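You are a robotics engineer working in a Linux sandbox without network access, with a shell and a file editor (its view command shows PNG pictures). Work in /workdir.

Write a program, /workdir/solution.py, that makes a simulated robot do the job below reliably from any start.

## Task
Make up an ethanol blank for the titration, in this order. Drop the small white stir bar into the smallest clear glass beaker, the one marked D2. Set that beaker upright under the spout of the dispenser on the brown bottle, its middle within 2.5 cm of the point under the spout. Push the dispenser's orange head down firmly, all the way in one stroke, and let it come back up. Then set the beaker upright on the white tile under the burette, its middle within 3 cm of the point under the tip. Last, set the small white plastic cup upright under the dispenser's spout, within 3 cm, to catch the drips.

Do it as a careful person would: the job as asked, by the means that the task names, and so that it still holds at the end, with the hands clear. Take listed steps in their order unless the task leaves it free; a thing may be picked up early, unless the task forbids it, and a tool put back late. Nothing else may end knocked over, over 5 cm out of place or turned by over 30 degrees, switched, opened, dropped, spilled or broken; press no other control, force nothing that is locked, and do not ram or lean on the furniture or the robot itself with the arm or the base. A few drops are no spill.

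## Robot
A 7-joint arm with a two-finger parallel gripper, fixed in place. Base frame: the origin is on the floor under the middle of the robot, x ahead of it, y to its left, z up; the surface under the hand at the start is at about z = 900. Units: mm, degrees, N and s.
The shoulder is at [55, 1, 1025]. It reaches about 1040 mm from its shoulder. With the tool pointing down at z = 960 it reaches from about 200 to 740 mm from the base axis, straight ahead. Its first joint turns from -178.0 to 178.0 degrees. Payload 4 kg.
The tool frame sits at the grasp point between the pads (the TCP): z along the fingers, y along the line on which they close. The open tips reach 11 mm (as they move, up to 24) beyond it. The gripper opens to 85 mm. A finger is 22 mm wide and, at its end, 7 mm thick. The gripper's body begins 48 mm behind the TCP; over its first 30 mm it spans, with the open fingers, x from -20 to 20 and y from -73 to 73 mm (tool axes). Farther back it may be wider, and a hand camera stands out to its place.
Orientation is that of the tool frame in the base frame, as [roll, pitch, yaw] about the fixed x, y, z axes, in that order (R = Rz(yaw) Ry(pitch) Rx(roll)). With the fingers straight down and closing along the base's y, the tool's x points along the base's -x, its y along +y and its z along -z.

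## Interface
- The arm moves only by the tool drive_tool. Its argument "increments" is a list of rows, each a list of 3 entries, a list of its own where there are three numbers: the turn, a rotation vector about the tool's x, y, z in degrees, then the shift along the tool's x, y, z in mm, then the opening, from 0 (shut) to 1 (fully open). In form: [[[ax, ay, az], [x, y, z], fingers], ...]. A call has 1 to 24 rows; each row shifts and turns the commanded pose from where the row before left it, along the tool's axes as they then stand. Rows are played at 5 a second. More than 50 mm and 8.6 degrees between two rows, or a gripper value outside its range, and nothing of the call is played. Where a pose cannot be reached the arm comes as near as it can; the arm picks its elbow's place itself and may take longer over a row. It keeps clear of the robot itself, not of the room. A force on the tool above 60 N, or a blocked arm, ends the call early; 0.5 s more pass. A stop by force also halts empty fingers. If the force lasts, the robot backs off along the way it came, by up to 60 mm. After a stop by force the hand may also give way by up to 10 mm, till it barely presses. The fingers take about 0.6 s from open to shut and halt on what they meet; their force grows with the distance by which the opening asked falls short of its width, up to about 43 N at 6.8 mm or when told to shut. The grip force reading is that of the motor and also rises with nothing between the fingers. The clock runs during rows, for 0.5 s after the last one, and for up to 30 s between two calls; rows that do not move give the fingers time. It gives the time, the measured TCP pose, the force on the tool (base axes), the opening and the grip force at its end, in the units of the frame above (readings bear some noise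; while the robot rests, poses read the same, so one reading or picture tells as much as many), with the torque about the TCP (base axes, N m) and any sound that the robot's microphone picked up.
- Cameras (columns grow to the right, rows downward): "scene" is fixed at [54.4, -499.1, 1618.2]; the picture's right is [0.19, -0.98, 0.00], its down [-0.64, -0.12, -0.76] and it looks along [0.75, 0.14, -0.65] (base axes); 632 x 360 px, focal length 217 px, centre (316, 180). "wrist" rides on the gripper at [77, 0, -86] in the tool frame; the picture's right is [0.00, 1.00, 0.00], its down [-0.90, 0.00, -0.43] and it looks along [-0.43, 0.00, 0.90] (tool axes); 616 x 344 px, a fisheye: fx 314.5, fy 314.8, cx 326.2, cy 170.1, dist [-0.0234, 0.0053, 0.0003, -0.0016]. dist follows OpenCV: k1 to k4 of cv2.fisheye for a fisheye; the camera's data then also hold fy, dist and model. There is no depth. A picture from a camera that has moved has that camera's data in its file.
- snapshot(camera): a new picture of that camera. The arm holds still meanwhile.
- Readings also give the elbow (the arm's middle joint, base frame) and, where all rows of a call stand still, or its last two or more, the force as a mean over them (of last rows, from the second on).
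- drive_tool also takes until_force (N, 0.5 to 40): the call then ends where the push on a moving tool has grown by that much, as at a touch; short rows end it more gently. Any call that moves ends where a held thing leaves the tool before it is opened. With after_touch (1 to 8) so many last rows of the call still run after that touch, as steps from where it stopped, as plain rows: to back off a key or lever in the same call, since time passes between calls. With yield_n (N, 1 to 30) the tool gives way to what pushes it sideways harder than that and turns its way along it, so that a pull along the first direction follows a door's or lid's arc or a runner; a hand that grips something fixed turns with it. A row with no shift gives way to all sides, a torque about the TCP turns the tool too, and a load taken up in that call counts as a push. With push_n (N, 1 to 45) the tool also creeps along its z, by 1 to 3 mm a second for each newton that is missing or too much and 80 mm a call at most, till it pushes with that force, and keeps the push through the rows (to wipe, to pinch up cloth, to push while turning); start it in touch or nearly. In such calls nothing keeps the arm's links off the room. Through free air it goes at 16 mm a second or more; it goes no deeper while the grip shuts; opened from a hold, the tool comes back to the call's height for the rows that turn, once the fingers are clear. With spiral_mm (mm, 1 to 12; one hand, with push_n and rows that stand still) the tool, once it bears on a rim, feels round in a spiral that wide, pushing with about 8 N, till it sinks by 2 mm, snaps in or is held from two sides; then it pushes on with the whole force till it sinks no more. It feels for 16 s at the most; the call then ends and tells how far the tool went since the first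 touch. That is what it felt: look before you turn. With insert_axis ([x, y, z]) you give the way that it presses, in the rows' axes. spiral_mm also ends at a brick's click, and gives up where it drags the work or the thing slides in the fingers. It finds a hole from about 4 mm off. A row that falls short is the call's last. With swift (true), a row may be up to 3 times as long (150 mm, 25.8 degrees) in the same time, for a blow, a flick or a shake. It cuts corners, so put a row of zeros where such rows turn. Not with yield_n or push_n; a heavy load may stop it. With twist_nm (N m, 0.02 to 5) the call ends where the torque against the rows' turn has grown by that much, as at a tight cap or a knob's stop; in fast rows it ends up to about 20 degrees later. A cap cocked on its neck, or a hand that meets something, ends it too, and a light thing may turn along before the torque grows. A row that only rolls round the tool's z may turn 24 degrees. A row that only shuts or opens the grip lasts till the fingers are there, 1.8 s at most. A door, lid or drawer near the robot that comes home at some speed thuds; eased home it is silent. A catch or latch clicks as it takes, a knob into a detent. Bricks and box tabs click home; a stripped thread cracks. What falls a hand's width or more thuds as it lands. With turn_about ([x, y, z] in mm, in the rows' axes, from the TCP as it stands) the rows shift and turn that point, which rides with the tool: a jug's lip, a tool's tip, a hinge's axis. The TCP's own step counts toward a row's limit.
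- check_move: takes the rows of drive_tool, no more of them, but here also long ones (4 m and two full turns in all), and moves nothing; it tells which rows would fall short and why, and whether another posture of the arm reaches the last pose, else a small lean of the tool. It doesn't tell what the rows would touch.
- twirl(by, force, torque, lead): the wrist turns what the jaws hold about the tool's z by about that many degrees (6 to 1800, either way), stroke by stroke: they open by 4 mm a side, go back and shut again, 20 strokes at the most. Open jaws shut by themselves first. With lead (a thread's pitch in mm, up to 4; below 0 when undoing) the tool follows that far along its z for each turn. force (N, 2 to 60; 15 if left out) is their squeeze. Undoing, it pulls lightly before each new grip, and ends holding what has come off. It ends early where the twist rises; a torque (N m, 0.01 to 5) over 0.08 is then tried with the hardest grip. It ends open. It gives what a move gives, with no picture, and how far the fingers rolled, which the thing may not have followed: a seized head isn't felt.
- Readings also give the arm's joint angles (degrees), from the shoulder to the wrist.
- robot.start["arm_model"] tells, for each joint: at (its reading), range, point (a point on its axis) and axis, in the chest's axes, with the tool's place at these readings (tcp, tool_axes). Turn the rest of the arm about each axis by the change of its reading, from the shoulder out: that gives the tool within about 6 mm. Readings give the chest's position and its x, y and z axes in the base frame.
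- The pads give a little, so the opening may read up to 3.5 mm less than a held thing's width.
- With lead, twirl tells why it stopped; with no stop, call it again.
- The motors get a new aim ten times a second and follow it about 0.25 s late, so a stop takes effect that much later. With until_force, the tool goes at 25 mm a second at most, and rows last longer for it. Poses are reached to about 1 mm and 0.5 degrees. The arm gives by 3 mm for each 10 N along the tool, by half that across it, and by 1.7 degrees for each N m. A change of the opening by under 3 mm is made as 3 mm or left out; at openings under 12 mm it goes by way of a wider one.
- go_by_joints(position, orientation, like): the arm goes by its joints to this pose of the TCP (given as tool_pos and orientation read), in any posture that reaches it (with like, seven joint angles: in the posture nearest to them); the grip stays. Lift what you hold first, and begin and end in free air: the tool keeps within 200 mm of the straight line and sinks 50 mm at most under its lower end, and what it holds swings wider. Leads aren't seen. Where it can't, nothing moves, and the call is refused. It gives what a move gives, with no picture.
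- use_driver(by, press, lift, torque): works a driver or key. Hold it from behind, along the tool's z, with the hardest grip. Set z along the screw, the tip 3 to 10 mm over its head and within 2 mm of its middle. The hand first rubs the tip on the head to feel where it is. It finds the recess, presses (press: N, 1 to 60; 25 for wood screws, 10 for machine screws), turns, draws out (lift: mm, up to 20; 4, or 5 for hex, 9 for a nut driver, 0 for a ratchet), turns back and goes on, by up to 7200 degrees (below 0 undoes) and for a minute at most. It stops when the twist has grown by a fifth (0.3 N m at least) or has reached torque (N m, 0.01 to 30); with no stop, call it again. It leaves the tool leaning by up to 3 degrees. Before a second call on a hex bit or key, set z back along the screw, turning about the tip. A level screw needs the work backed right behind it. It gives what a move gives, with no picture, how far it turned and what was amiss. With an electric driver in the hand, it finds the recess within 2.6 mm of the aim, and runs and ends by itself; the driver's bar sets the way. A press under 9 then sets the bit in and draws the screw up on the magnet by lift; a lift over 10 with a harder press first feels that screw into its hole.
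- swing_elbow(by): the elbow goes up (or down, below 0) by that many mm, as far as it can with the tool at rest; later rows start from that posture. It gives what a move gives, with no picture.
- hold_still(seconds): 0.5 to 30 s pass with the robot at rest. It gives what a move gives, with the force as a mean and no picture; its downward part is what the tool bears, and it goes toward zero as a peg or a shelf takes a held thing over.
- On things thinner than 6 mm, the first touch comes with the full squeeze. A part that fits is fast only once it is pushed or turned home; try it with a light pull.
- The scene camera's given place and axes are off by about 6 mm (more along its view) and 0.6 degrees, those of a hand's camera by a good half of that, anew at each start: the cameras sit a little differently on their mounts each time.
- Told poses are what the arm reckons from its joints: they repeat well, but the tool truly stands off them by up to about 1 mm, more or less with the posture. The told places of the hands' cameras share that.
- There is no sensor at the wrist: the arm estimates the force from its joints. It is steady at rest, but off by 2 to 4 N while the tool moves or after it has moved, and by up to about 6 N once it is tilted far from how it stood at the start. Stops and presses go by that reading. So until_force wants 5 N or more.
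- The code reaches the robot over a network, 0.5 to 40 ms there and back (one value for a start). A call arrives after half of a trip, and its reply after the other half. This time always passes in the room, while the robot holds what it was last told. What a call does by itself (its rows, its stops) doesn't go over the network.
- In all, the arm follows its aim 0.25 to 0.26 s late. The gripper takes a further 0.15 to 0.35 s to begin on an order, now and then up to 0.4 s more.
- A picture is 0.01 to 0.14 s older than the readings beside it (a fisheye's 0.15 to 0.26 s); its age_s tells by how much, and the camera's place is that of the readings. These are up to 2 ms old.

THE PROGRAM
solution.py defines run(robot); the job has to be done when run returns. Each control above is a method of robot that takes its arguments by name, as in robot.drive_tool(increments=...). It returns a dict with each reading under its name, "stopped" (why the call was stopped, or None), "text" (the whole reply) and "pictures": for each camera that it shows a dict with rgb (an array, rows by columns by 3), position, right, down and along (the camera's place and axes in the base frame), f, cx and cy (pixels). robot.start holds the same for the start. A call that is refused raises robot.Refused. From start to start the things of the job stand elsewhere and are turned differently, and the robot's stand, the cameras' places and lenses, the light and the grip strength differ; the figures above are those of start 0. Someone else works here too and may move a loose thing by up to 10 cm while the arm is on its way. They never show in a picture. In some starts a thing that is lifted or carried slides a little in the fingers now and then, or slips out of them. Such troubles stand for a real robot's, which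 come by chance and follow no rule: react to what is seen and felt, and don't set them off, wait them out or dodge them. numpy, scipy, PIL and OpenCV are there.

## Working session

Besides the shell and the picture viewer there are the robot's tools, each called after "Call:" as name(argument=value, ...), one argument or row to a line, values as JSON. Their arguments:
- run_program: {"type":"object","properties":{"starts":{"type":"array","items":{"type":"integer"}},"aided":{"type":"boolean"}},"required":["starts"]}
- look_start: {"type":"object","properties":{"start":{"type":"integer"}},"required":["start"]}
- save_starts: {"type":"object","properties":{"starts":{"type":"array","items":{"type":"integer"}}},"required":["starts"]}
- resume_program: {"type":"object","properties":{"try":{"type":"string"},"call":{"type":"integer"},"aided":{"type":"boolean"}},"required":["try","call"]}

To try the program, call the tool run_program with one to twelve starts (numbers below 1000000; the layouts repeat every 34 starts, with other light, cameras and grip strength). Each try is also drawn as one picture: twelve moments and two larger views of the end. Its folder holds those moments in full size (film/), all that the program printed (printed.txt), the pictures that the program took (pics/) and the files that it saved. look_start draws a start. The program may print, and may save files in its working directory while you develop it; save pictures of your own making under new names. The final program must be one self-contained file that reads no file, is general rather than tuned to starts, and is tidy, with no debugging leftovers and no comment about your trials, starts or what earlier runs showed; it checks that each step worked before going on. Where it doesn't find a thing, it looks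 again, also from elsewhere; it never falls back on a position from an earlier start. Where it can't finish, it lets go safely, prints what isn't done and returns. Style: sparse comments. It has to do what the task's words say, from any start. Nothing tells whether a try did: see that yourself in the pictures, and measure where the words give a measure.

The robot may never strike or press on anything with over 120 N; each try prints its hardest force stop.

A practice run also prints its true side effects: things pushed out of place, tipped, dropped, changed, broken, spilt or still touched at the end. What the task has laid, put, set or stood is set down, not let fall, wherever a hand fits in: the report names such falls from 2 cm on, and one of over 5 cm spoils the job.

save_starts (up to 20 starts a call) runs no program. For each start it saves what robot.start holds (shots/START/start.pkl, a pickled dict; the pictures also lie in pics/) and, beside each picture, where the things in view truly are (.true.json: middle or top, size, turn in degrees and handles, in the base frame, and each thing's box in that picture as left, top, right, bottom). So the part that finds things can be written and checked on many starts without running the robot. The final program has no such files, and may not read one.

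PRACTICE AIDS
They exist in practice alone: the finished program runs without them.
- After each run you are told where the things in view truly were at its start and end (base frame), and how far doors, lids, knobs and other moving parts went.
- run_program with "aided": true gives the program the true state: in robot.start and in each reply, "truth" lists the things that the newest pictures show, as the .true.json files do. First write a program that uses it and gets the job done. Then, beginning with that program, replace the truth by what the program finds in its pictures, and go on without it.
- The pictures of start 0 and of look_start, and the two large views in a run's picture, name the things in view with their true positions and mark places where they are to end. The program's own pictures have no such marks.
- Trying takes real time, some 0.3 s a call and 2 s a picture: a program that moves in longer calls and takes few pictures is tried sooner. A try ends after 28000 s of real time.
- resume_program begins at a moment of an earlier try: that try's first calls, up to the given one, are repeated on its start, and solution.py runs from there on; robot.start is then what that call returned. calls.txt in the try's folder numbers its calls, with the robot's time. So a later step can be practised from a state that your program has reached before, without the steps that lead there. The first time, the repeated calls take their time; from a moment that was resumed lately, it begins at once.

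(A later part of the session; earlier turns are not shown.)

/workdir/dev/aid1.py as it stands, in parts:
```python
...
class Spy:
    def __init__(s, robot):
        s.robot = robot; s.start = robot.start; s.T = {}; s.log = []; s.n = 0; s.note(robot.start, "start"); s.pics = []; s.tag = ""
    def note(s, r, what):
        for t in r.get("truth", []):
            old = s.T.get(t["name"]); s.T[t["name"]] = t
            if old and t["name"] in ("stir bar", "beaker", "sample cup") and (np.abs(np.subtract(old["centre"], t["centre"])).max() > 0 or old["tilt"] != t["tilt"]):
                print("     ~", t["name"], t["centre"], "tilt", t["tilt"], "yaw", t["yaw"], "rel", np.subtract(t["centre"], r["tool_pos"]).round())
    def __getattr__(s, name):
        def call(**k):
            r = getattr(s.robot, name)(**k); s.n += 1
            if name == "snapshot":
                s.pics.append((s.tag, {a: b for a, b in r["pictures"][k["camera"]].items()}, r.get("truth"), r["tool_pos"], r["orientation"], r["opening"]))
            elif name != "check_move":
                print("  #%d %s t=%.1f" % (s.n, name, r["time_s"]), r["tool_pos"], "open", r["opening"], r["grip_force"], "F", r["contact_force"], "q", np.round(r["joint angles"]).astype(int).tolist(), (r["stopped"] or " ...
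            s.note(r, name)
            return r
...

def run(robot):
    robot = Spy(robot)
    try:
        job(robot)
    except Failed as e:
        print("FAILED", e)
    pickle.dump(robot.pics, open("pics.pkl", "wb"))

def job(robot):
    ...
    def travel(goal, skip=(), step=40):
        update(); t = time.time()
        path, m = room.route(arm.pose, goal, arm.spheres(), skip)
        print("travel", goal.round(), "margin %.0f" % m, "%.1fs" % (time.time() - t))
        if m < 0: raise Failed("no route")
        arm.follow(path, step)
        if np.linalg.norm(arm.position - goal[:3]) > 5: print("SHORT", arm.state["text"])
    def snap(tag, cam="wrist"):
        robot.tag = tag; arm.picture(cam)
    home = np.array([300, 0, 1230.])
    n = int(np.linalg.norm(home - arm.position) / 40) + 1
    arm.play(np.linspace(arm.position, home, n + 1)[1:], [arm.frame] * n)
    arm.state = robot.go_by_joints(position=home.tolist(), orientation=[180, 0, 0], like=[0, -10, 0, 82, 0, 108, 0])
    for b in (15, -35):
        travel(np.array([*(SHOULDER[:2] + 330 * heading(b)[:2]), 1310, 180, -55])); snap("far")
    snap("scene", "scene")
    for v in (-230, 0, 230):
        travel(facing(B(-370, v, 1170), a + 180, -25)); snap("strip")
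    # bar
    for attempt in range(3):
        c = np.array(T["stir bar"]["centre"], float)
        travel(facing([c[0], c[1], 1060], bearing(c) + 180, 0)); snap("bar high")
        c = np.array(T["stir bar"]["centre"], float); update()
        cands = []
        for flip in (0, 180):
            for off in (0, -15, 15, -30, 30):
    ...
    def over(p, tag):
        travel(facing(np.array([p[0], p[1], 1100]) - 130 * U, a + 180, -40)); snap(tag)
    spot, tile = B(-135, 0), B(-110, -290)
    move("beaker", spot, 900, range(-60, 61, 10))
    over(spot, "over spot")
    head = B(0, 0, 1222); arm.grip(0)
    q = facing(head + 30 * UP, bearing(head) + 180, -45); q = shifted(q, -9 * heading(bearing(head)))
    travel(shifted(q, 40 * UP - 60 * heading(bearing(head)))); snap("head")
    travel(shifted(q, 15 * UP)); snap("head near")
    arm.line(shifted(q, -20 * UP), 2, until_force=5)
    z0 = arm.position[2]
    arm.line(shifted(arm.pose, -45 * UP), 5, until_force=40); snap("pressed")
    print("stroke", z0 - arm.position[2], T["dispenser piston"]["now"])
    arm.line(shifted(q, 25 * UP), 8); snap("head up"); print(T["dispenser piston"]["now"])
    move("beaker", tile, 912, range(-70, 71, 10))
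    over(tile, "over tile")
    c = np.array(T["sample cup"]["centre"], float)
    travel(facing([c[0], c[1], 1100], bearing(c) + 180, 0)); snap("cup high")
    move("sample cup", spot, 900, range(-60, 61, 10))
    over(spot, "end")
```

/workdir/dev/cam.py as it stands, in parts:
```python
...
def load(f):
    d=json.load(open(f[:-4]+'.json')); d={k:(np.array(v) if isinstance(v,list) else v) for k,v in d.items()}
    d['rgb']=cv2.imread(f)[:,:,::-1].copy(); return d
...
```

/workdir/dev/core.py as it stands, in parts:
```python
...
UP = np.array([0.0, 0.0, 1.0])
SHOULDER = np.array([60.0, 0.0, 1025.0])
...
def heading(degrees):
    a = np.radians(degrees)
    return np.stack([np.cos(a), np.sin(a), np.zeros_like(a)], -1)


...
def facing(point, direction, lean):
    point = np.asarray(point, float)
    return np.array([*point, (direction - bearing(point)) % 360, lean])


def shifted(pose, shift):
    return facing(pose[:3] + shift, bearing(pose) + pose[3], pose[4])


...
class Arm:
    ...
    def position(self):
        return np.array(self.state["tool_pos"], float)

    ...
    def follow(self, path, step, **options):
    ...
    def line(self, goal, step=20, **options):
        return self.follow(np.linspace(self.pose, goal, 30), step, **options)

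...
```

Call:
run_program(
  starts=[0],
  aided=true,
)

```text
start 0: the program crashed; ended at 11 s after 4 calls; force stops 0; side effects: none; picture: runs/007_start0/film.png
truly, at the start (base frame, mm): stir bar middle [337.0, -199.0, 905.0], turned -120.0 degrees; beaker middle [499.0, 66.0, 936.0], turned 29.0 degrees; dispenser filling spot top [541.0, -301.0, 900.0], turned -135.0 degrees; dispenser piston middle [636.0, -396.0, 1207.0], slid to -0.0 (shut 0.0, open 25.0); burette tile top [354.0, -523.0, 912.0], turned -135.0 degrees; sample cup middle [412.0, -32.0, 923.0], turned 25.0 degrees; measuring cylinder middle [629.0, -78.0, 1000.0], turned -135.0 degrees; conical flask middle [219.0, -290.0, 970.0], turned -135.0 degrees; bottle cap middle [707.0, -184.0, 1021.0], turned -135.0 degrees; media bottle middle [707.0, -184.0, 965.0], turned -135.0 degrees; bottle cap middle [792.0, -71.0, 1059.0], turned -135.0 degrees
truly, at the end (base frame, mm): stir bar middle [337.0, -199.0, 905.0], turned -120.0 degrees; beaker middle [499.0, 66.0, 936.0], turned 29.0 degrees; dispenser filling spot top [541.0, -301.0, 900.0], turned -135.0 degrees; dispenser piston middle [636.0, -396.0, 1207.0], slid to -0.0 (shut 0.0, open 25.0); burette tile top [354.0, -523.0, 912.0], turned -135.0 degrees; sample cup middle [412.0, -32.0, 923.0], turned 25.0 degrees; fume hood light switch middle [619.0, 413.0, 1260.0], turned to -0.0 degrees (shut 0.0, open 90.0); fume hood fan switch middle [619.0, 413.0, 1370.0], turned to -0.0 degrees (shut 0.0, open 90.0)
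truly, parts that move: dispenser piston slides from 0 (shut) to 25 (open) mm: -0 at the start, -0 to -0 on the way, -0 at the end; fume hood light switch turns from 0 (shut) to 90 (open) degrees: -0 at the start, -0 to -0 on the way, -0 at the end; fume hood fan switch turns from 0 (shut) to 90 (open) degrees: -0 at the start, -0 to -0 on the way, -0 at the end
  #1 drive_tool t=1.3 [299.7, 0.2, 1229.9] open 85.2 0.1 F [0.5, 0.0, 0.1] q [-92, -21, -51, 79, -18, 113, -146]  
  #2 go_by_joints t=9.3 [300.0, -0.2, 1229.9] open 85.2 0.1 F [0.6, -1.8, 0.1] q [-1, -8, 0, 80, 0, 108, 0]  
travel [ 379.   85. 1310.  180.  -55.] margin 32 0.0s
  #3 drive_tool t=11.5 [379.0, 85.4, 1310.3] open 85.2 0.0 F [-0.1, -2.0, -1.4] q [6, -31, -2, 102, -8, 55, 8]  
Traceback (most recent call last):
  File "solution.py", line 258, in run
    job(robot)
    ~~~^^^^^^^
  File "solution.py", line 293, in job
    travel(np.array([*(SHOULDER[:2] + 330 * heading(b)[:2]), 1310, 180, -55])); snap("far")
                                                                                ~~~~^^^^^^^
  File "solution.py", line 287, in snap
    robot.tag = tag; arm.picture(cam)
                     ~~~~~~~~~~~^^^^^
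  File "solution.py", line 230, in picture
    return self.robot.snapshot(camera=camera)["pictures"][camera]
           ~~~~~~~~~~~~~~~~~~~^^^^^^^^^^^^^^^
  File "solution.py", line 248, in call
    s.pics.append((s.tag, {a: b for a, b in r["pictures"][k["camera"]].items()}, r.get("truth"), r["tool_pos"], r["orientation"], r["opening"]))
                                                                                                 ~^^^^^^^^^^^^
KeyError: 'tool_pos'
```

```bash
cd /workdir; python3 - <<'E'
s=open('dev/aid1.py').read()
s=s.replace('''r = getattr(s.robot, name)(**k); s.n += 1''','''r = getattr(s.robot, name)(**k); s.n += 1
            if "tool_pos" in r: s.last = r''')
s=s.replace('r.get("truth"), r["tool_pos"], r["orientation"], r["opening"]))','r.get("truth"), s.last["tool_pos"], s.last["orientation"], s.last["opening"]))')
s=s.replace('np.subtract(t["centre"], r["tool_pos"])','np.subtract(t["centre"], s.last["tool_pos"])').replace('s.T = {};','s.T = {}; s.last = robot.start;')
open('dev/aid1.py','w').write(s)
E
cat dev/core.py dev/aid1.py > solution.py
```

```text
(no output)
```

Call:
run_program(
  starts=[0],
  aided=true,
)

```text
start 0: the program ran to its end; ended at 145 s after 97 calls; force stops 0; side effects: none; picture: runs/008_start0/film.png
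truly, at the start (base frame, mm): stir bar middle [337.0, -199.0, 905.0], turned -120.0 degrees; beaker middle [499.0, 66.0, 936.0], turned 29.0 degrees; dispenser filling spot top [541.0, -301.0, 900.0], turned -135.0 degrees; dispenser piston middle [636.0, -396.0, 1207.0], slid to -0.0 (shut 0.0, open 25.0); burette tile top [354.0, -523.0, 912.0], turned -135.0 degrees; sample cup middle [412.0, -32.0, 923.0], turned 25.0 degrees; measuring cylinder middle [629.0, -78.0, 1000.0], turned -135.0 degrees; conical flask middle [219.0, -290.0, 970.0], turned -135.0 degrees; bottle cap middle [707.0, -184.0, 1021.0], turned -135.0 degrees; media bottle middle [707.0, -184.0, 965.0], turned -135.0 degrees; bottle cap middle [792.0, -71.0, 1059.0], turned -135.0 degrees
truly, at the end (base frame, mm): stir bar middle [354.0, -531.0, 921.0], turned -171.0 degrees; beaker middle [354.0, -523.0, 948.0], turned -30.0 degrees; dispenser filling spot top [541.0, -301.0, 900.0], turned -135.0 degrees; dispenser piston middle [636.0, -396.0, 1207.0], slid to -0.0 (shut 0.0, open 25.0); burette tile top [354.0, -523.0, 912.0], turned -135.0 degrees; sample cup middle [542.0, -300.0, 923.0], turned 14.0 degrees; measuring cylinder middle [629.0, -78.0, 1000.0], turned -135.0 degrees; bottle cap middle [707.0, -184.0, 1021.0], turned -135.0 degrees; bottle-top dispenser middle [611.0, -371.0, 1030.0], turned -135.0 degrees; conical flask middle [219.0, -290.0, 970.0], turned -135.0 degrees; media bottle middle [707.0, -184.0, 965.0], turned -135.0 degrees; burette stopcock middle [335.0, -504.0, 1137.0], turned to -0.0 degrees (shut 0.0, open 90.0); bottle cap middle [792.0, -71.0, 1059.0], turned -135.0 degrees; bottle cap middle [813.0, -290.0, 1021.0], turned -135.0 degrees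; media bottle middle [792.0, -71.0, 984.0], turned -135.0 degrees; media bottle middle [813.0, -290.0, 965.0], turned -135.0 degrees
truly, parts that move: dispenser piston slides from 0 (shut) to 25 (open) mm: -0 at the start, -0 to 25 on the way, -0 at the end; fume hood light switch turns from 0 (shut) to 90 (open) degrees: -0 at the start, -0 to -0 on the way, -0 at the end; fume hood fan switch turns from 0 (shut) to 90 (open) degrees: -0 at the start, -0 to -0 on the way, -0 at the end; burette stopcock turns from 0 (shut) to 90 (open) degrees: -0 at the start, -0 to -0 on the way, -0 at the end; titration top drawer slides from 0 (shut) to 380 (open) mm: 0 at the start, 0 to 0 on the way, 0 at the end; titration second drawer slides from 0 (shut) to 380 (open) mm: 0 at the start, 0 to 0 on the way, 0 at the end; spray bottle trigger turns from 0 (shut) to 20 (open) degrees: -0 at the start, -0 to -0 on the way, -0 at the end
3s
  #75 drive_tool t=115.1 [261.0, -431.5, 1100.5] open 85.2 0.1 F [-1.9, -0.2, -0.3] q [-96, 1, -18, 109, -33, 40, 53]  
travel [ 412.  -32. 1100.  180.    0.] margin 66 0.0s
  #77 drive_tool t=117.8 [412.6, -31.6, 1101.0] open 85.2 0.1 F [-0.5, -0.5, 0.8] q [-56, 13, -63, 89, 12, 85, -13]  
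MOVE sample cup pick [411. -30. 931. 315.  45.] 45 put [ 540. -298.  931.  317.   45.] 23
  #79 drive_tool t=118.6 [412.5, -32.4, 1100.9] open 85.2 0.1 F [-0.8, -0.6, 0.7] q [-56, 13, -63, 89, 12, 85, -13]  
travel [374.  13. 988. 308.  45.] margin 53 0.0s
  #80 drive_tool t=123.1 [374.8, 13.4, 988.2] open 85.2 0.1 F [-1.0, -1.0, 0.9] q [-18, 28, -84, 131, 64, 89, 30]  
     ~ sample cup [357.0, -49.0, 923.0] tilt 0 yaw 27.0 rel [-18. -62. -65.]
MOVE sample cup pick [356. -47. 931. 299.  45.] 65 put [ 540. -298.  931.  307.   45.] 23
  #82 drive_tool t=123.9 [374.8, 13.2, 988.0] open 85.2 0.0 F [-0.9, -0.9, 1.0] q [-18, 28, -84, 131, 64, 89, 30]  
travel [337.   6. 988. 289.  45.] margin 31 0.0s
  #83 drive_tool t=125.0 [337.1, 6.6, 987.7] open 85.2 0.0 F [-0.5, -0.5, 0.0] q [-8, 28, -73, 125, 52, 94, 18]  
  #85 drive_tool t=126.9 [355.5, -47.2, 930.1] open 85.2 0.0 F [-1.0, 0.4, 1.4] q [-13, 36, -68, 133, 63, 88, 13]  
  #86 drive_tool t=128.2 [356.3, -46.8, 931.0] open 49.5 39.5 F [-1.0, 0.6, 1.5] q [-13, 35, -68, 133, 63, 88, 14]  
  #88 drive_tool t=129.4 [356.1, -47.1, 953.7] open 50.0 41.4 F [-0.3, -0.1, 0.1] q [-17, 32, -72, 131, 61, 89, 18]  
     ~ sample cup [357.0, -49.0, 946.0] tilt 1 yaw 28.0 rel [ 1. -2. -8.]
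carry margin 24 0.0s
  #89 drive_tool t=134.1 [540.2, -298.9, 953.7] open 50.5 41.1 F [-1.6, -0.2, -0.5] q [-43, 47, -57, 96, 85, 85, 55]  
     ~ sample cup [541.0, -301.0, 946.0] tilt 1 yaw 13.0 rel [ 1. -2. -8.]
  #91 drive_tool t=136.7 [540.6, -298.0, 930.8] open 50.5 41.4 F [-0.8, 0.7, 2.2] q [-42, 49, -55, 98, 86, 84, 53] stopped in row 10: the force on the tool changed by as much as was ask 
     ~ sample cup [541.0, -300.0, 923.0] tilt 1 yaw 13.0 rel [ 0. -2. -8.]
  #92 drive_tool t=138.1 [540.6, -298.0, 930.7] open 84.8 0.1 F [-0.7, 0.5, 1.4] q [-42, 49, -55, 98, 87, 84, 52]  
     ~ sample cup [542.0, -300.0, 923.0] tilt 0 yaw 14.0 rel [ 1. -2. -8.]
  #94 drive_tool t=140.0 [536.4, -240.8, 987.0] open 84.8 0.1 F [-1.4, -1.0, -0.9] q [-38, 43, -59, 96, 79, 90, 53]  
travel [ 449. -209. 1100.  163.  -40.] margin 37 0.3s
  #96 drive_tool t=145.4 [448.9, -210.8, 1100.8] open 84.8 0.0 F [-1.6, 0.0, -1.6] q [-106, -19, -66, 113, -19, 35, 1]
```

```bash
cd /workdir; head -100 runs/008_start0/printed.txt | sed 's/drive_tool//' | cut -c1-135 | grep -v "^travel"
```

```text
  #1  t=1.3 [299.7, 0.2, 1229.9] open 85.2 0.1 F [0.5, 0.0, 0.1] q [-92, -21, -51, 79, -18, 113, -146]  
  #2 go_by_joints t=9.3 [300.0, -0.2, 1229.9] open 85.2 0.1 F [0.6, -1.8, 0.1] q [-1, -8, 0, 80, 0, 108, 0]  
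  #3  t=11.5 [379.0, 85.4, 1310.3] open 85.2 0.0 F [-0.1, -2.0, -1.4] q [6, -31, -2, 102, -8, 55, 8]  
  #5  t=13.9 [329.4, -189.5, 1309.7] open 85.2 0.1 F [-1.2, 0.0, -1.1] q [-22, -32, 4, 102, 10, 55, -10]  
  #8  t=15.7 [211.7, -297.7, 1169.1] open 85.2 0.1 F [0.8, -0.3, 0.7] q [-19, -20, 35, 102, 8, 70, 8]  
  #10  t=18.1 [374.5, -134.5, 1169.5] open 85.2 0.0 F [-0.4, 0.1, -0.7] q [-17, -12, -5, 99, 13, 72, -34]  
  #12  t=19.9 [537.6, 29.0, 1169.7] open 85.2 0.1 F [-0.8, -0.7, -0.4] q [1, 14, -23, 74, 28, 84, -68]  
  #14  t=22.4 [337.2, -200.2, 1059.3] open 85.2 0.0 F [2.3, 0.3, 0.4] q [-37, 5, 0, 99, 0, 76, 1]  
bar grasp margin 67.28504180908203 0 [ 337.         -199.          925.5         275.69390312    0.        ]
  #16  t=24.7 [338.3, -200.3, 1059.0] open 30.5 0.1 F [1.4, -0.1, 0.4] q [-37, 5, 0, 99, 0, 76, 1]  
  #17  t=27.8 [336.7, -198.5, 994.7] open 30.5 0.0 F [-0.1, -0.4, 1.4] q [-42, 8, -7, 108, 1, 64, 94]  
  #19  t=29.0 [337.9, -199.0, 941.5] open 30.5 0.1 F [0.5, 0.3, 1.1] q [-41, 12, -7, 114, 2, 54, 94]  
  #20  t=30.5 [336.0, -199.2, 925.3] open 30.5 0.0 F [-0.9, 0.1, 0.5] q [-42, 14, -6, 116, 2, 51, 94]  
  #21  t=31.8 [335.9, -199.2, 925.3] open 9.5 42.8 F [-0.8, 0.2, 0.5] q [-42, 14, -6, 116, 2, 50, 94]  
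     ~ stir bar [337.0, -198.0, 905.0] tilt 2 yaw -120.0 rel [  1.   1. -20.]
  #23  t=33.7 [336.7, -199.1, 1015.3] open 9.5 42.1 F [0.7, -0.7, -0.7] q [-42, 7, -6, 105, 1, 68, 95]  
     ~ stir bar [337.0, -198.0, 995.0] tilt 2 yaw -120.0 rel [  0.   1. -20.]
  #25  t=36.9 [498.7, 66.5, 1040.2] open 9.5 43.0 F [-0.7, -1.2, 0.9] q [-8, 21, -24, 83, 9, 78, 52]  
     ~ stir bar [499.0, 68.0, 1020.0] tilt 2 yaw -111.0 rel [  0.   2. -20.]
  #27  t=38.2 [498.4, 64.3, 1000.9] open 9.5 42.4 F [0.3, 0.4, 0.6] q [-8, 22, -23, 89, 9, 70, 52]  
     ~ stir bar [499.0, 66.0, 981.0] tilt 2 yaw -112.0 rel [  1.   2. -20.]
  #29  t=40.1 [498.6, 64.6, 981.6] open 9.5 43.1 F [1.2, -0.7, 1.1] q [-8, 24, -23, 91, 9, 67, 51]  
     ~ stir bar [499.0, 66.0, 961.0] tilt 2 yaw -112.0 rel [  0.   1. -21.]
  #30  t=41.6 [498.6, 64.6, 981.8] open 14.5 0.0 F [1.2, -0.6, 1.3] q [-8, 24, -23, 91, 9, 67, 51]  
     ~ stir bar [500.0, 69.0, 909.0] tilt 3 yaw -112.0 rel [  1.   4. -73.]
  #31  t=43.7 [498.6, 64.6, 1060.7] open 14.5 0.1 F [0.5, -0.1, -0.5] q [-8, 20, -24, 81, 8, 81, 53]  
  #32  t=45.2 [498.7, 64.5, 1060.6] open 85.2 0.1 F [0.5, 0.0, -0.5] q [-8, 20, -24, 81, 8, 81, 53]  
MOVE beaker pick [497.  67. 947. 311.  50.] 45 put [ 540. -298.  947.  317.   50.] 30
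  #34  t=46.0 [498.7, 64.5, 1060.6] open 85.2 0.0 F [0.6, -0.1, -0.4] q [-8, 20, -24, 81, 8, 81, 53]  
  #35  t=48.9 [450.1, 108.1, 998.5] open 85.2 0.1 F [0.6, -2.0, 0.0] q [27, 20, -30, 120, 65, 72, 45]  
  #37  t=51.0 [496.4, 66.7, 947.0] open 85.2 0.1 F [-0.8, -0.3, 0.2] q [21, 26, -25, 123, 76, 63, 39]  
  #38  t=52.8 [496.8, 67.2, 947.2] open 52.8 42.0 F [-0.9, -1.7, -0.2] q [21, 26, -25, 123, 77, 63, 39]  
     ~ stir bar [500.0, 68.0, 909.0] tilt 3 yaw -112.0 rel [  3.   1. -38.]
  #40  t=53.9 [497.0, 67.3, 969.6] open 52.8 42.4 F [-1.0, -1.0, -1.3] q [21, 23, -26, 122, 74, 64, 43]  
     ~ stir bar [500.0, 69.0, 932.0] tilt 5 yaw -112.0 rel [  3.   2. -38.]
     ~ beaker [499.0, 66.0, 959.0] tilt 0 yaw 29.0 rel [  2.  -1. -11.]
carry margin 30 0.3s
  #41  t=59.5 [538.2, -284.3, 969.2] open 52.8 42.0 F [-1.1, -0.3, -0.1] q [-13, 29, -8, 106, 74, 52, 59]  
     ~ stir bar [542.0, -286.0, 931.0] tilt 9 yaw -148.0 rel [  4.  -2. -38.]
     ~ beaker [539.0, -286.0, 958.0] tilt 0 yaw -7.0 rel [  1.  -2. -11.]
  #42  t=60.2 [539.8, -297.8, 969.9] open 52.8 42.0 F [-2.3, 0.5, -0.8] q [-15, 29, -7, 106, 74, 50, 60]  
     ~ stir bar [545.0, -302.0, 932.0] tilt 48 yaw -147.0 rel [  5.  -4. -38.]
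     ~ beaker [541.0, -300.0, 959.0] tilt 0 yaw -6.0 rel [  1.  -2. -11.]
     ~ stir bar [545.0, -302.0, 932.0] tilt 49 yaw -147.0 rel [  5.  -4. -38.]
  #44  t=62.9 [539.6, -297.8, 947.3] open 52.8 41.8 F [-1.4, 0.3, 0.1] q [-14, 32, -6, 108, 77, 49, 55] stopped in row 10: the force on
     ~ stir bar [545.0, -302.0, 909.0] tilt 52 yaw -147.0 rel [  5.  -4. -38.]
     ~ beaker [541.0, -300.0, 936.0] tilt 0 yaw -6.0 rel [  1.  -2. -11.]
  #45  t=64.2 [539.5, -297.8, 947.2] open 85.2 0.1 F [-1.5, -0.1, -0.2] q [-14, 32, -6, 108, 78, 49, 54]  
     ~ stir bar [545.0, -303.0, 909.0] tilt 53 yaw -146.0 rel [  6.  -5. -38.]
     ~ beaker [540.0, -300.0, 936.0] tilt 0 yaw -5.0 rel [  0.  -2. -11.]
  #47  t=66.2 [523.3, -238.9, 998.3] open 85.2 0.1 F [-0.4, -0.2, 0.4] q [-9, 24, -10, 109, 70, 57, 59]  
  #49  t=72.1 [449.7, -208.6, 1100.1] open 85.2 0.0 F [-1.1, -1.0, -0.8] q [-41, -5, -23, 114, 26, 37, -44]  
  #51  t=73.4 [449.6, -208.8, 1099.8] open 0.0 33.0 F [-0.5, -1.1, -0.8] q [-41, -5, -23, 114, 26, 37, -44]  
  #52  t=75.6 [580.2, -356.8, 1291.3] open 0.0 32.9 F [0.0, -1.3, -0.6] q [-49, 16, -23, 60, 11, 60, -6]  
  #54  t=77.3 [627.7, -391.2, 1268.9] open 0.0 32.7 F [-1.2, -0.3, 0.3] q [-46, 24, -21, 53, 14, 59, -7]  
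  #56  t=81.6 [627.0, -390.9, 1233.6] open 0.0 33.6 F [-0.6, -1.5, 4.2] q [-47, 23, -21, 61, 13, 52, -7]  
     ~ stir bar [545.0, -303.0, 909.0] tilt 58 yaw -146.0 rel [ -82.   88. -325.]
  #57  t=84.2 [626.1, -390.2, 1220.4] open 0.0 33.0 F [-2.1, -0.6, 32.1] q [-47, 21, -20, 69, 14, 43, -8]  
     ~ stir bar [545.0, -303.0, 909.0] tilt 56 yaw -146.0 rel [ -81.   87. -311.]
stroke 13.199999999999818 25.0
  #59  t=86.3 [631.2, -393.5, 1242.6] open 0.0 32.8 F [-2.3, -0.6, 2.0] q [-44, 27, -19, 51, 13, 62, -6]  
4.4
MOVE beaker pick [ 539. -298.  947.  322.   50.] 30 put [ 353. -521.  959.  326.   50.] 31
  #61  t=87.8 [632.2, -394.2, 1242.1] open 85.2 0.0 F [-0.6, -0.1, 0.2] q [-44, 27, -19, 51, 13, 62, -6]  
  #62  t=93.3 [519.2, -238.6, 998.9] open 85.2 0.0 F [-1.3, 0.6, 0.1] q [-30, 26, -37, 112, 79, 63, 57]  
  #64  t=95.3 [539.1, -299.6, 947.7] open 85.2 0.1 F [-1.2, -1.1, 0.7] q [-33, 34, -31, 110, 90, 58, 53]  
  #65  t=97.4 [539.9, -299.2, 946.5] open 53.5 35.9 F [-1.4, -0.8, 0.1] q [-33, 34, -31, 110, 90, 58, 53]  
     ~ stir bar [541.0, -303.0, 909.0] tilt 26 yaw -146.0 rel [  1.  -4. -38.]
     ~ beaker [541.0, -301.0, 936.0] tilt 0 yaw -5.0 rel [  1.  -2. -10.]
  #67  t=98.9 [538.5, -298.2, 982.0] open 53.5 35.8 F [-1.4, -1.1, -2.1] q [-35, 30, -34, 108, 85, 58, 59]  
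     ~ stir bar [540.0, -302.0, 945.0] tilt 29 yaw -146.0 rel [  2.  -4. -37.]
     ~ beaker [540.0, -300.0, 972.0] tilt 1 yaw -5.0 rel [  2.  -2. -10.]
carry margin 30 0.3s
  #68  t=103.8 [353.3, -521.1, 981.5] open 53.5 36.4 F [-0.7, 0.0, -0.1] q [-59, 30, -23, 105, 84, 49, 64]  
     ~ stir bar [354.0, -531.0, 944.0] tilt 98 yaw -171.0 rel [  1. -10. -38.]
     ~ beaker [353.0, -523.0, 971.0] tilt 1 yaw -30.0 rel [ -0.  -2. -10.]
     ~ stir bar [354.0, -531.0, 944.0] tilt 99 yaw -171.0 rel [  1. -10. -38.]
  #70  t=106.6 [353.9, -521.0, 958.7] open 53.5 36.1 F [0.6, -0.3, 1.2] q [-57, 32, -22, 107, 88, 49, 60] stopped in row 10: the force 
     ~ stir bar [354.0, -531.0, 921.0] tilt 100 yaw -171.0 rel [  0. -10. -38.]
     ~ beaker [354.0, -523.0, 948.0] tilt 0 yaw -30.0 rel [  0.  -2. -11.]
  #71  t=107.9 [353.9, -521.0, 958.7] open 85.2 0.0 F [0.4, -0.4, 0.6] q [-57, 32, -22, 107, 88, 49, 60]  
  #73  t=109.8 [359.0, -459.3, 1009.2] open 85.2 0.1 F [-0.7, -0.2, 0.1] q [-54, 24, -25, 110, 78, 54, 64]  
  #75  t=115.1 [261.0, -431.5, 1100.5] open 85.2 0.1 F [-1.9, -0.2, -0.3] q [-96, 1, -18, 109, -33, 40, 53]  
  #77  t=117.8 [412.6, -31.6, 1101.0] open 85.2 0.1 F [-0.5, -0.5, 0.8] q [-56, 13, -63, 89, 12, 85, -13]  
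MOVE sample cup pick [411. -30. 931. 315.  45.] 45 put [ 540. -298.  931.  317.   45.] 23
```

View /workdir/runs/008_start0/film.png

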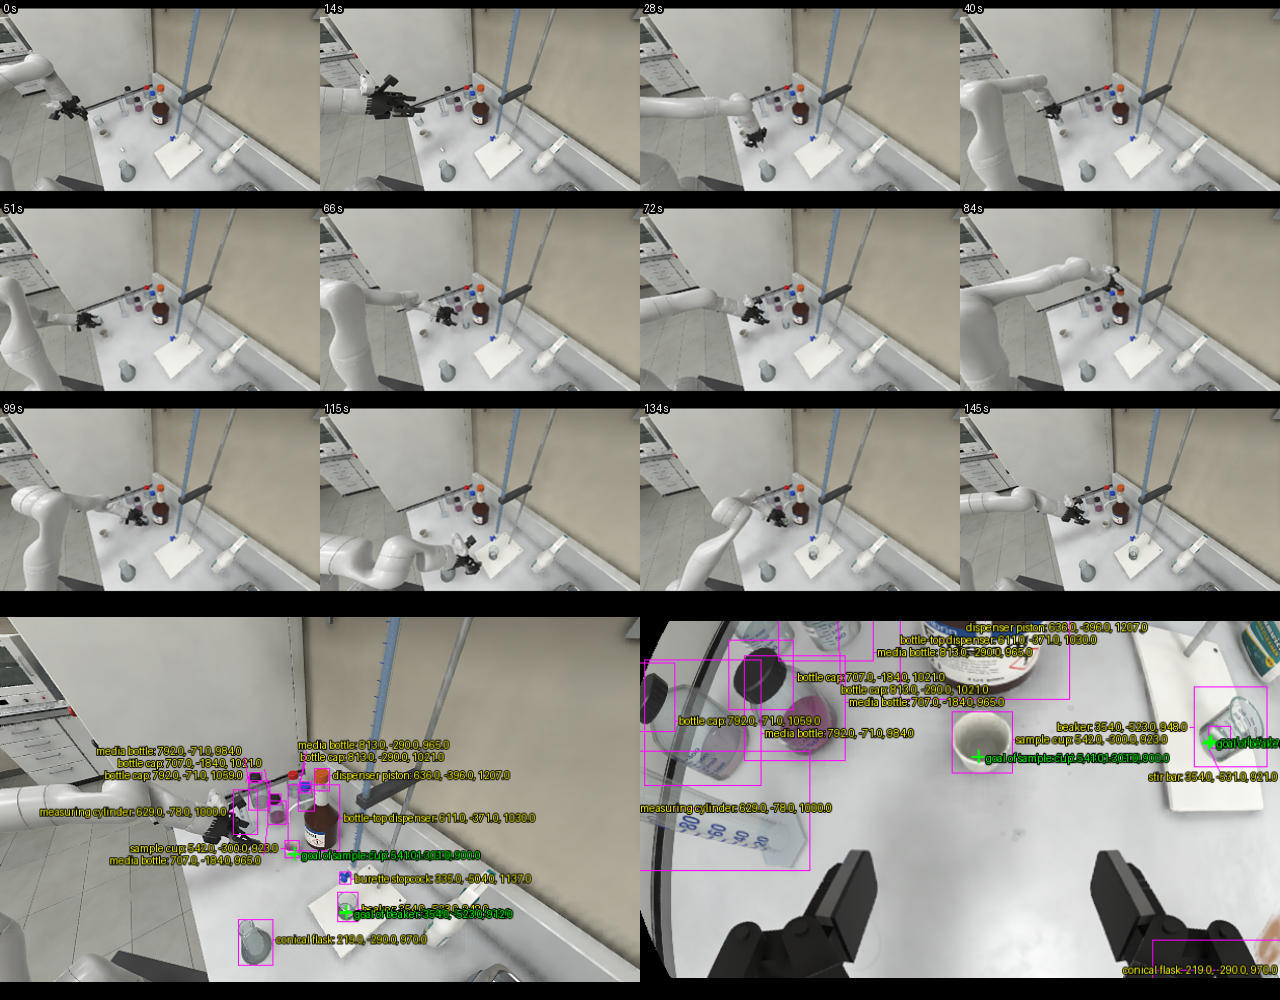

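```bash
cd /workdir; cat > dev/pm.py <<'E'
import sys,pickle,cv2,numpy as np,glob
def sheet(items,out='dev/m.png',cols=4,scale=0.75):
    ims=[]
    for tag,im in items:
        im=cv2.resize(im[:,:,::-1],(int(616*scale),int(344*scale)),interpolation=cv2.INTER_AREA if scale<1 else cv2.INTER_CUBIC).copy()
        cv2.putText(im,tag,(5,15),0,0.5,(0,0,255),1); ims.append(im)
    while len(ims)%cols: ims.append(np.zeros_like(ims[0]))
    cv2.imwrite(out,np.vstack([np.hstack(ims[i:i+cols]) for i in range(0,len(ims),cols)]))
if __name__=='__main__':
    P=pickle.load(open(glob.glob(f'runs/{sys.argv[1]}*/pics.pkl')[0],'rb'))
    sel=eval(sys.argv[2]) if len(sys.argv)>2 else range(len(P))
    sheet([(f'{i} {P[i][0]}',P[i][1]['rgb']) for i in sel if i<len(P)],cols=int(sys.argv[3]) if len(sys.argv)>3 else 4,scale=float(sys.argv[4]) if len(sys.argv)>4 else 0.75)
E
python3 dev/pm.py 008 "[0,1,3,4,5,6,7,9,10,11,12,13,14,15,17,18,19,20,21,22,23,25,27,28,29,30,31,32]"
```

```text
(no output)
```

View /workdir/dev/m.png

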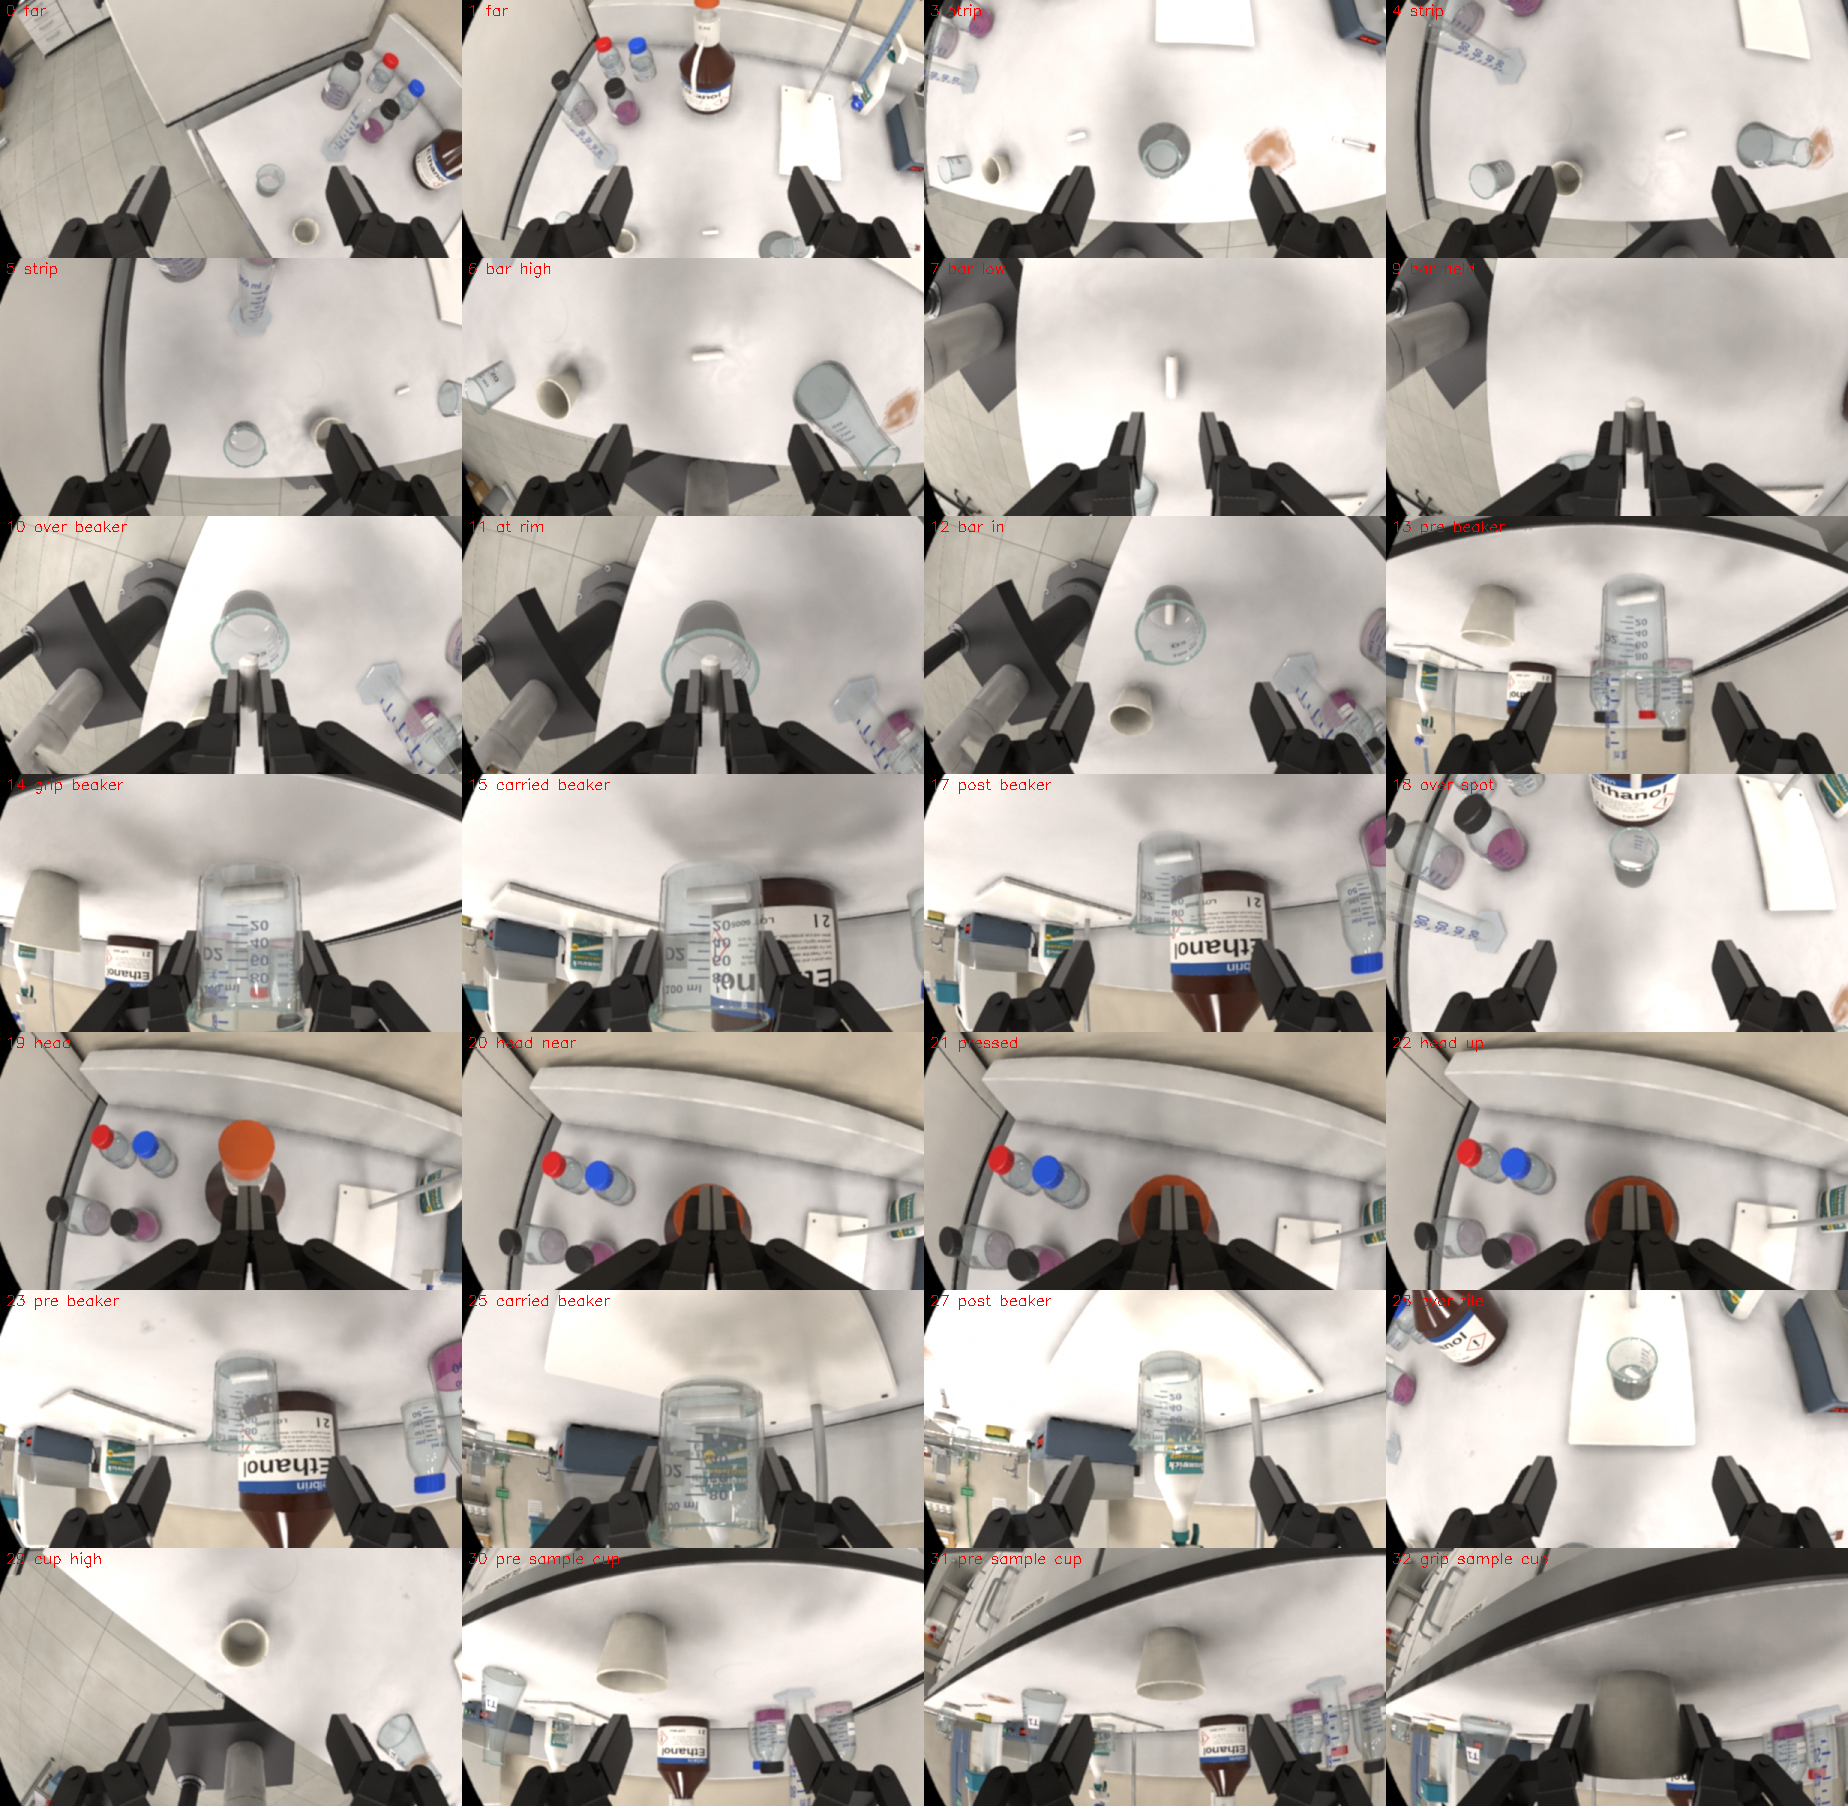

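```bash
cd /workdir; python3 - <<'E'
s=open('dev/aid1.py').read()
s=s.replace('''def run(robot):
    robot = Spy(robot)''','''def run(robot):
    import sys
    sys.stdout = open("log.txt", "w", buffering=1)
    robot = Spy(robot)''')
s=s.replace('''    arm.line(shifted(q, -20 * UP), 2, until_force=5)
    z0 = arm.position[2]
    arm.line(shifted(arm.pose, -45 * UP), 5, until_force=40); snap("pressed")''','''    z0 = arm.position[2]
    arm.line(shifted(arm.pose, -70 * UP), 5, until_force=30); snap("pressed")''')
s=s.replace('''r.get("sound", ""))''','''"elbow", np.round(r["elbow"]).astype(int).tolist(), [(k, v) for k, v in r.items() if k not in s.start and k not in ("stopped", "text") and "turn about" not in k])''')
s=s.replace('''        arm.follow(path, step)
''','''        arm.follow(path, step)
        if not hasattr(arm, "k"): arm.k = 0
''')
s=s.replace('''travel(facing(np.array([p[0], p[1], 1100]) - 130 * U, a + 180, -40)); snap(tag)''','''travel(facing(np.array([p[0], p[1], 1100]) - 130 * U, a + 180, -40)); snap(tag)
        arm.state = robot.swing_elbow(by=300)''')
s=s.replace('''for b in (15, -35):
        travel(np.array([*(SHOULDER[:2] + 330 * heading(b)[:2]), 1310, 180, -55])); snap("far")''','''for b in (20, -15, -50):
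        travel(np.array([*(SHOULDER[:2] + 350 * heading(b)[:2]), 1300, 180, -65])); snap("far")''')
s=s.replace('travel(facing(B(-370, v, 1170), a + 180, -25))','travel(facing(B(-400, v, 1170), a + 180, -15))')
open('dev/aid1.py','w').write(s)
E
cat dev/core.py dev/aid1.py > solution.py
```

```text
(no output)
```

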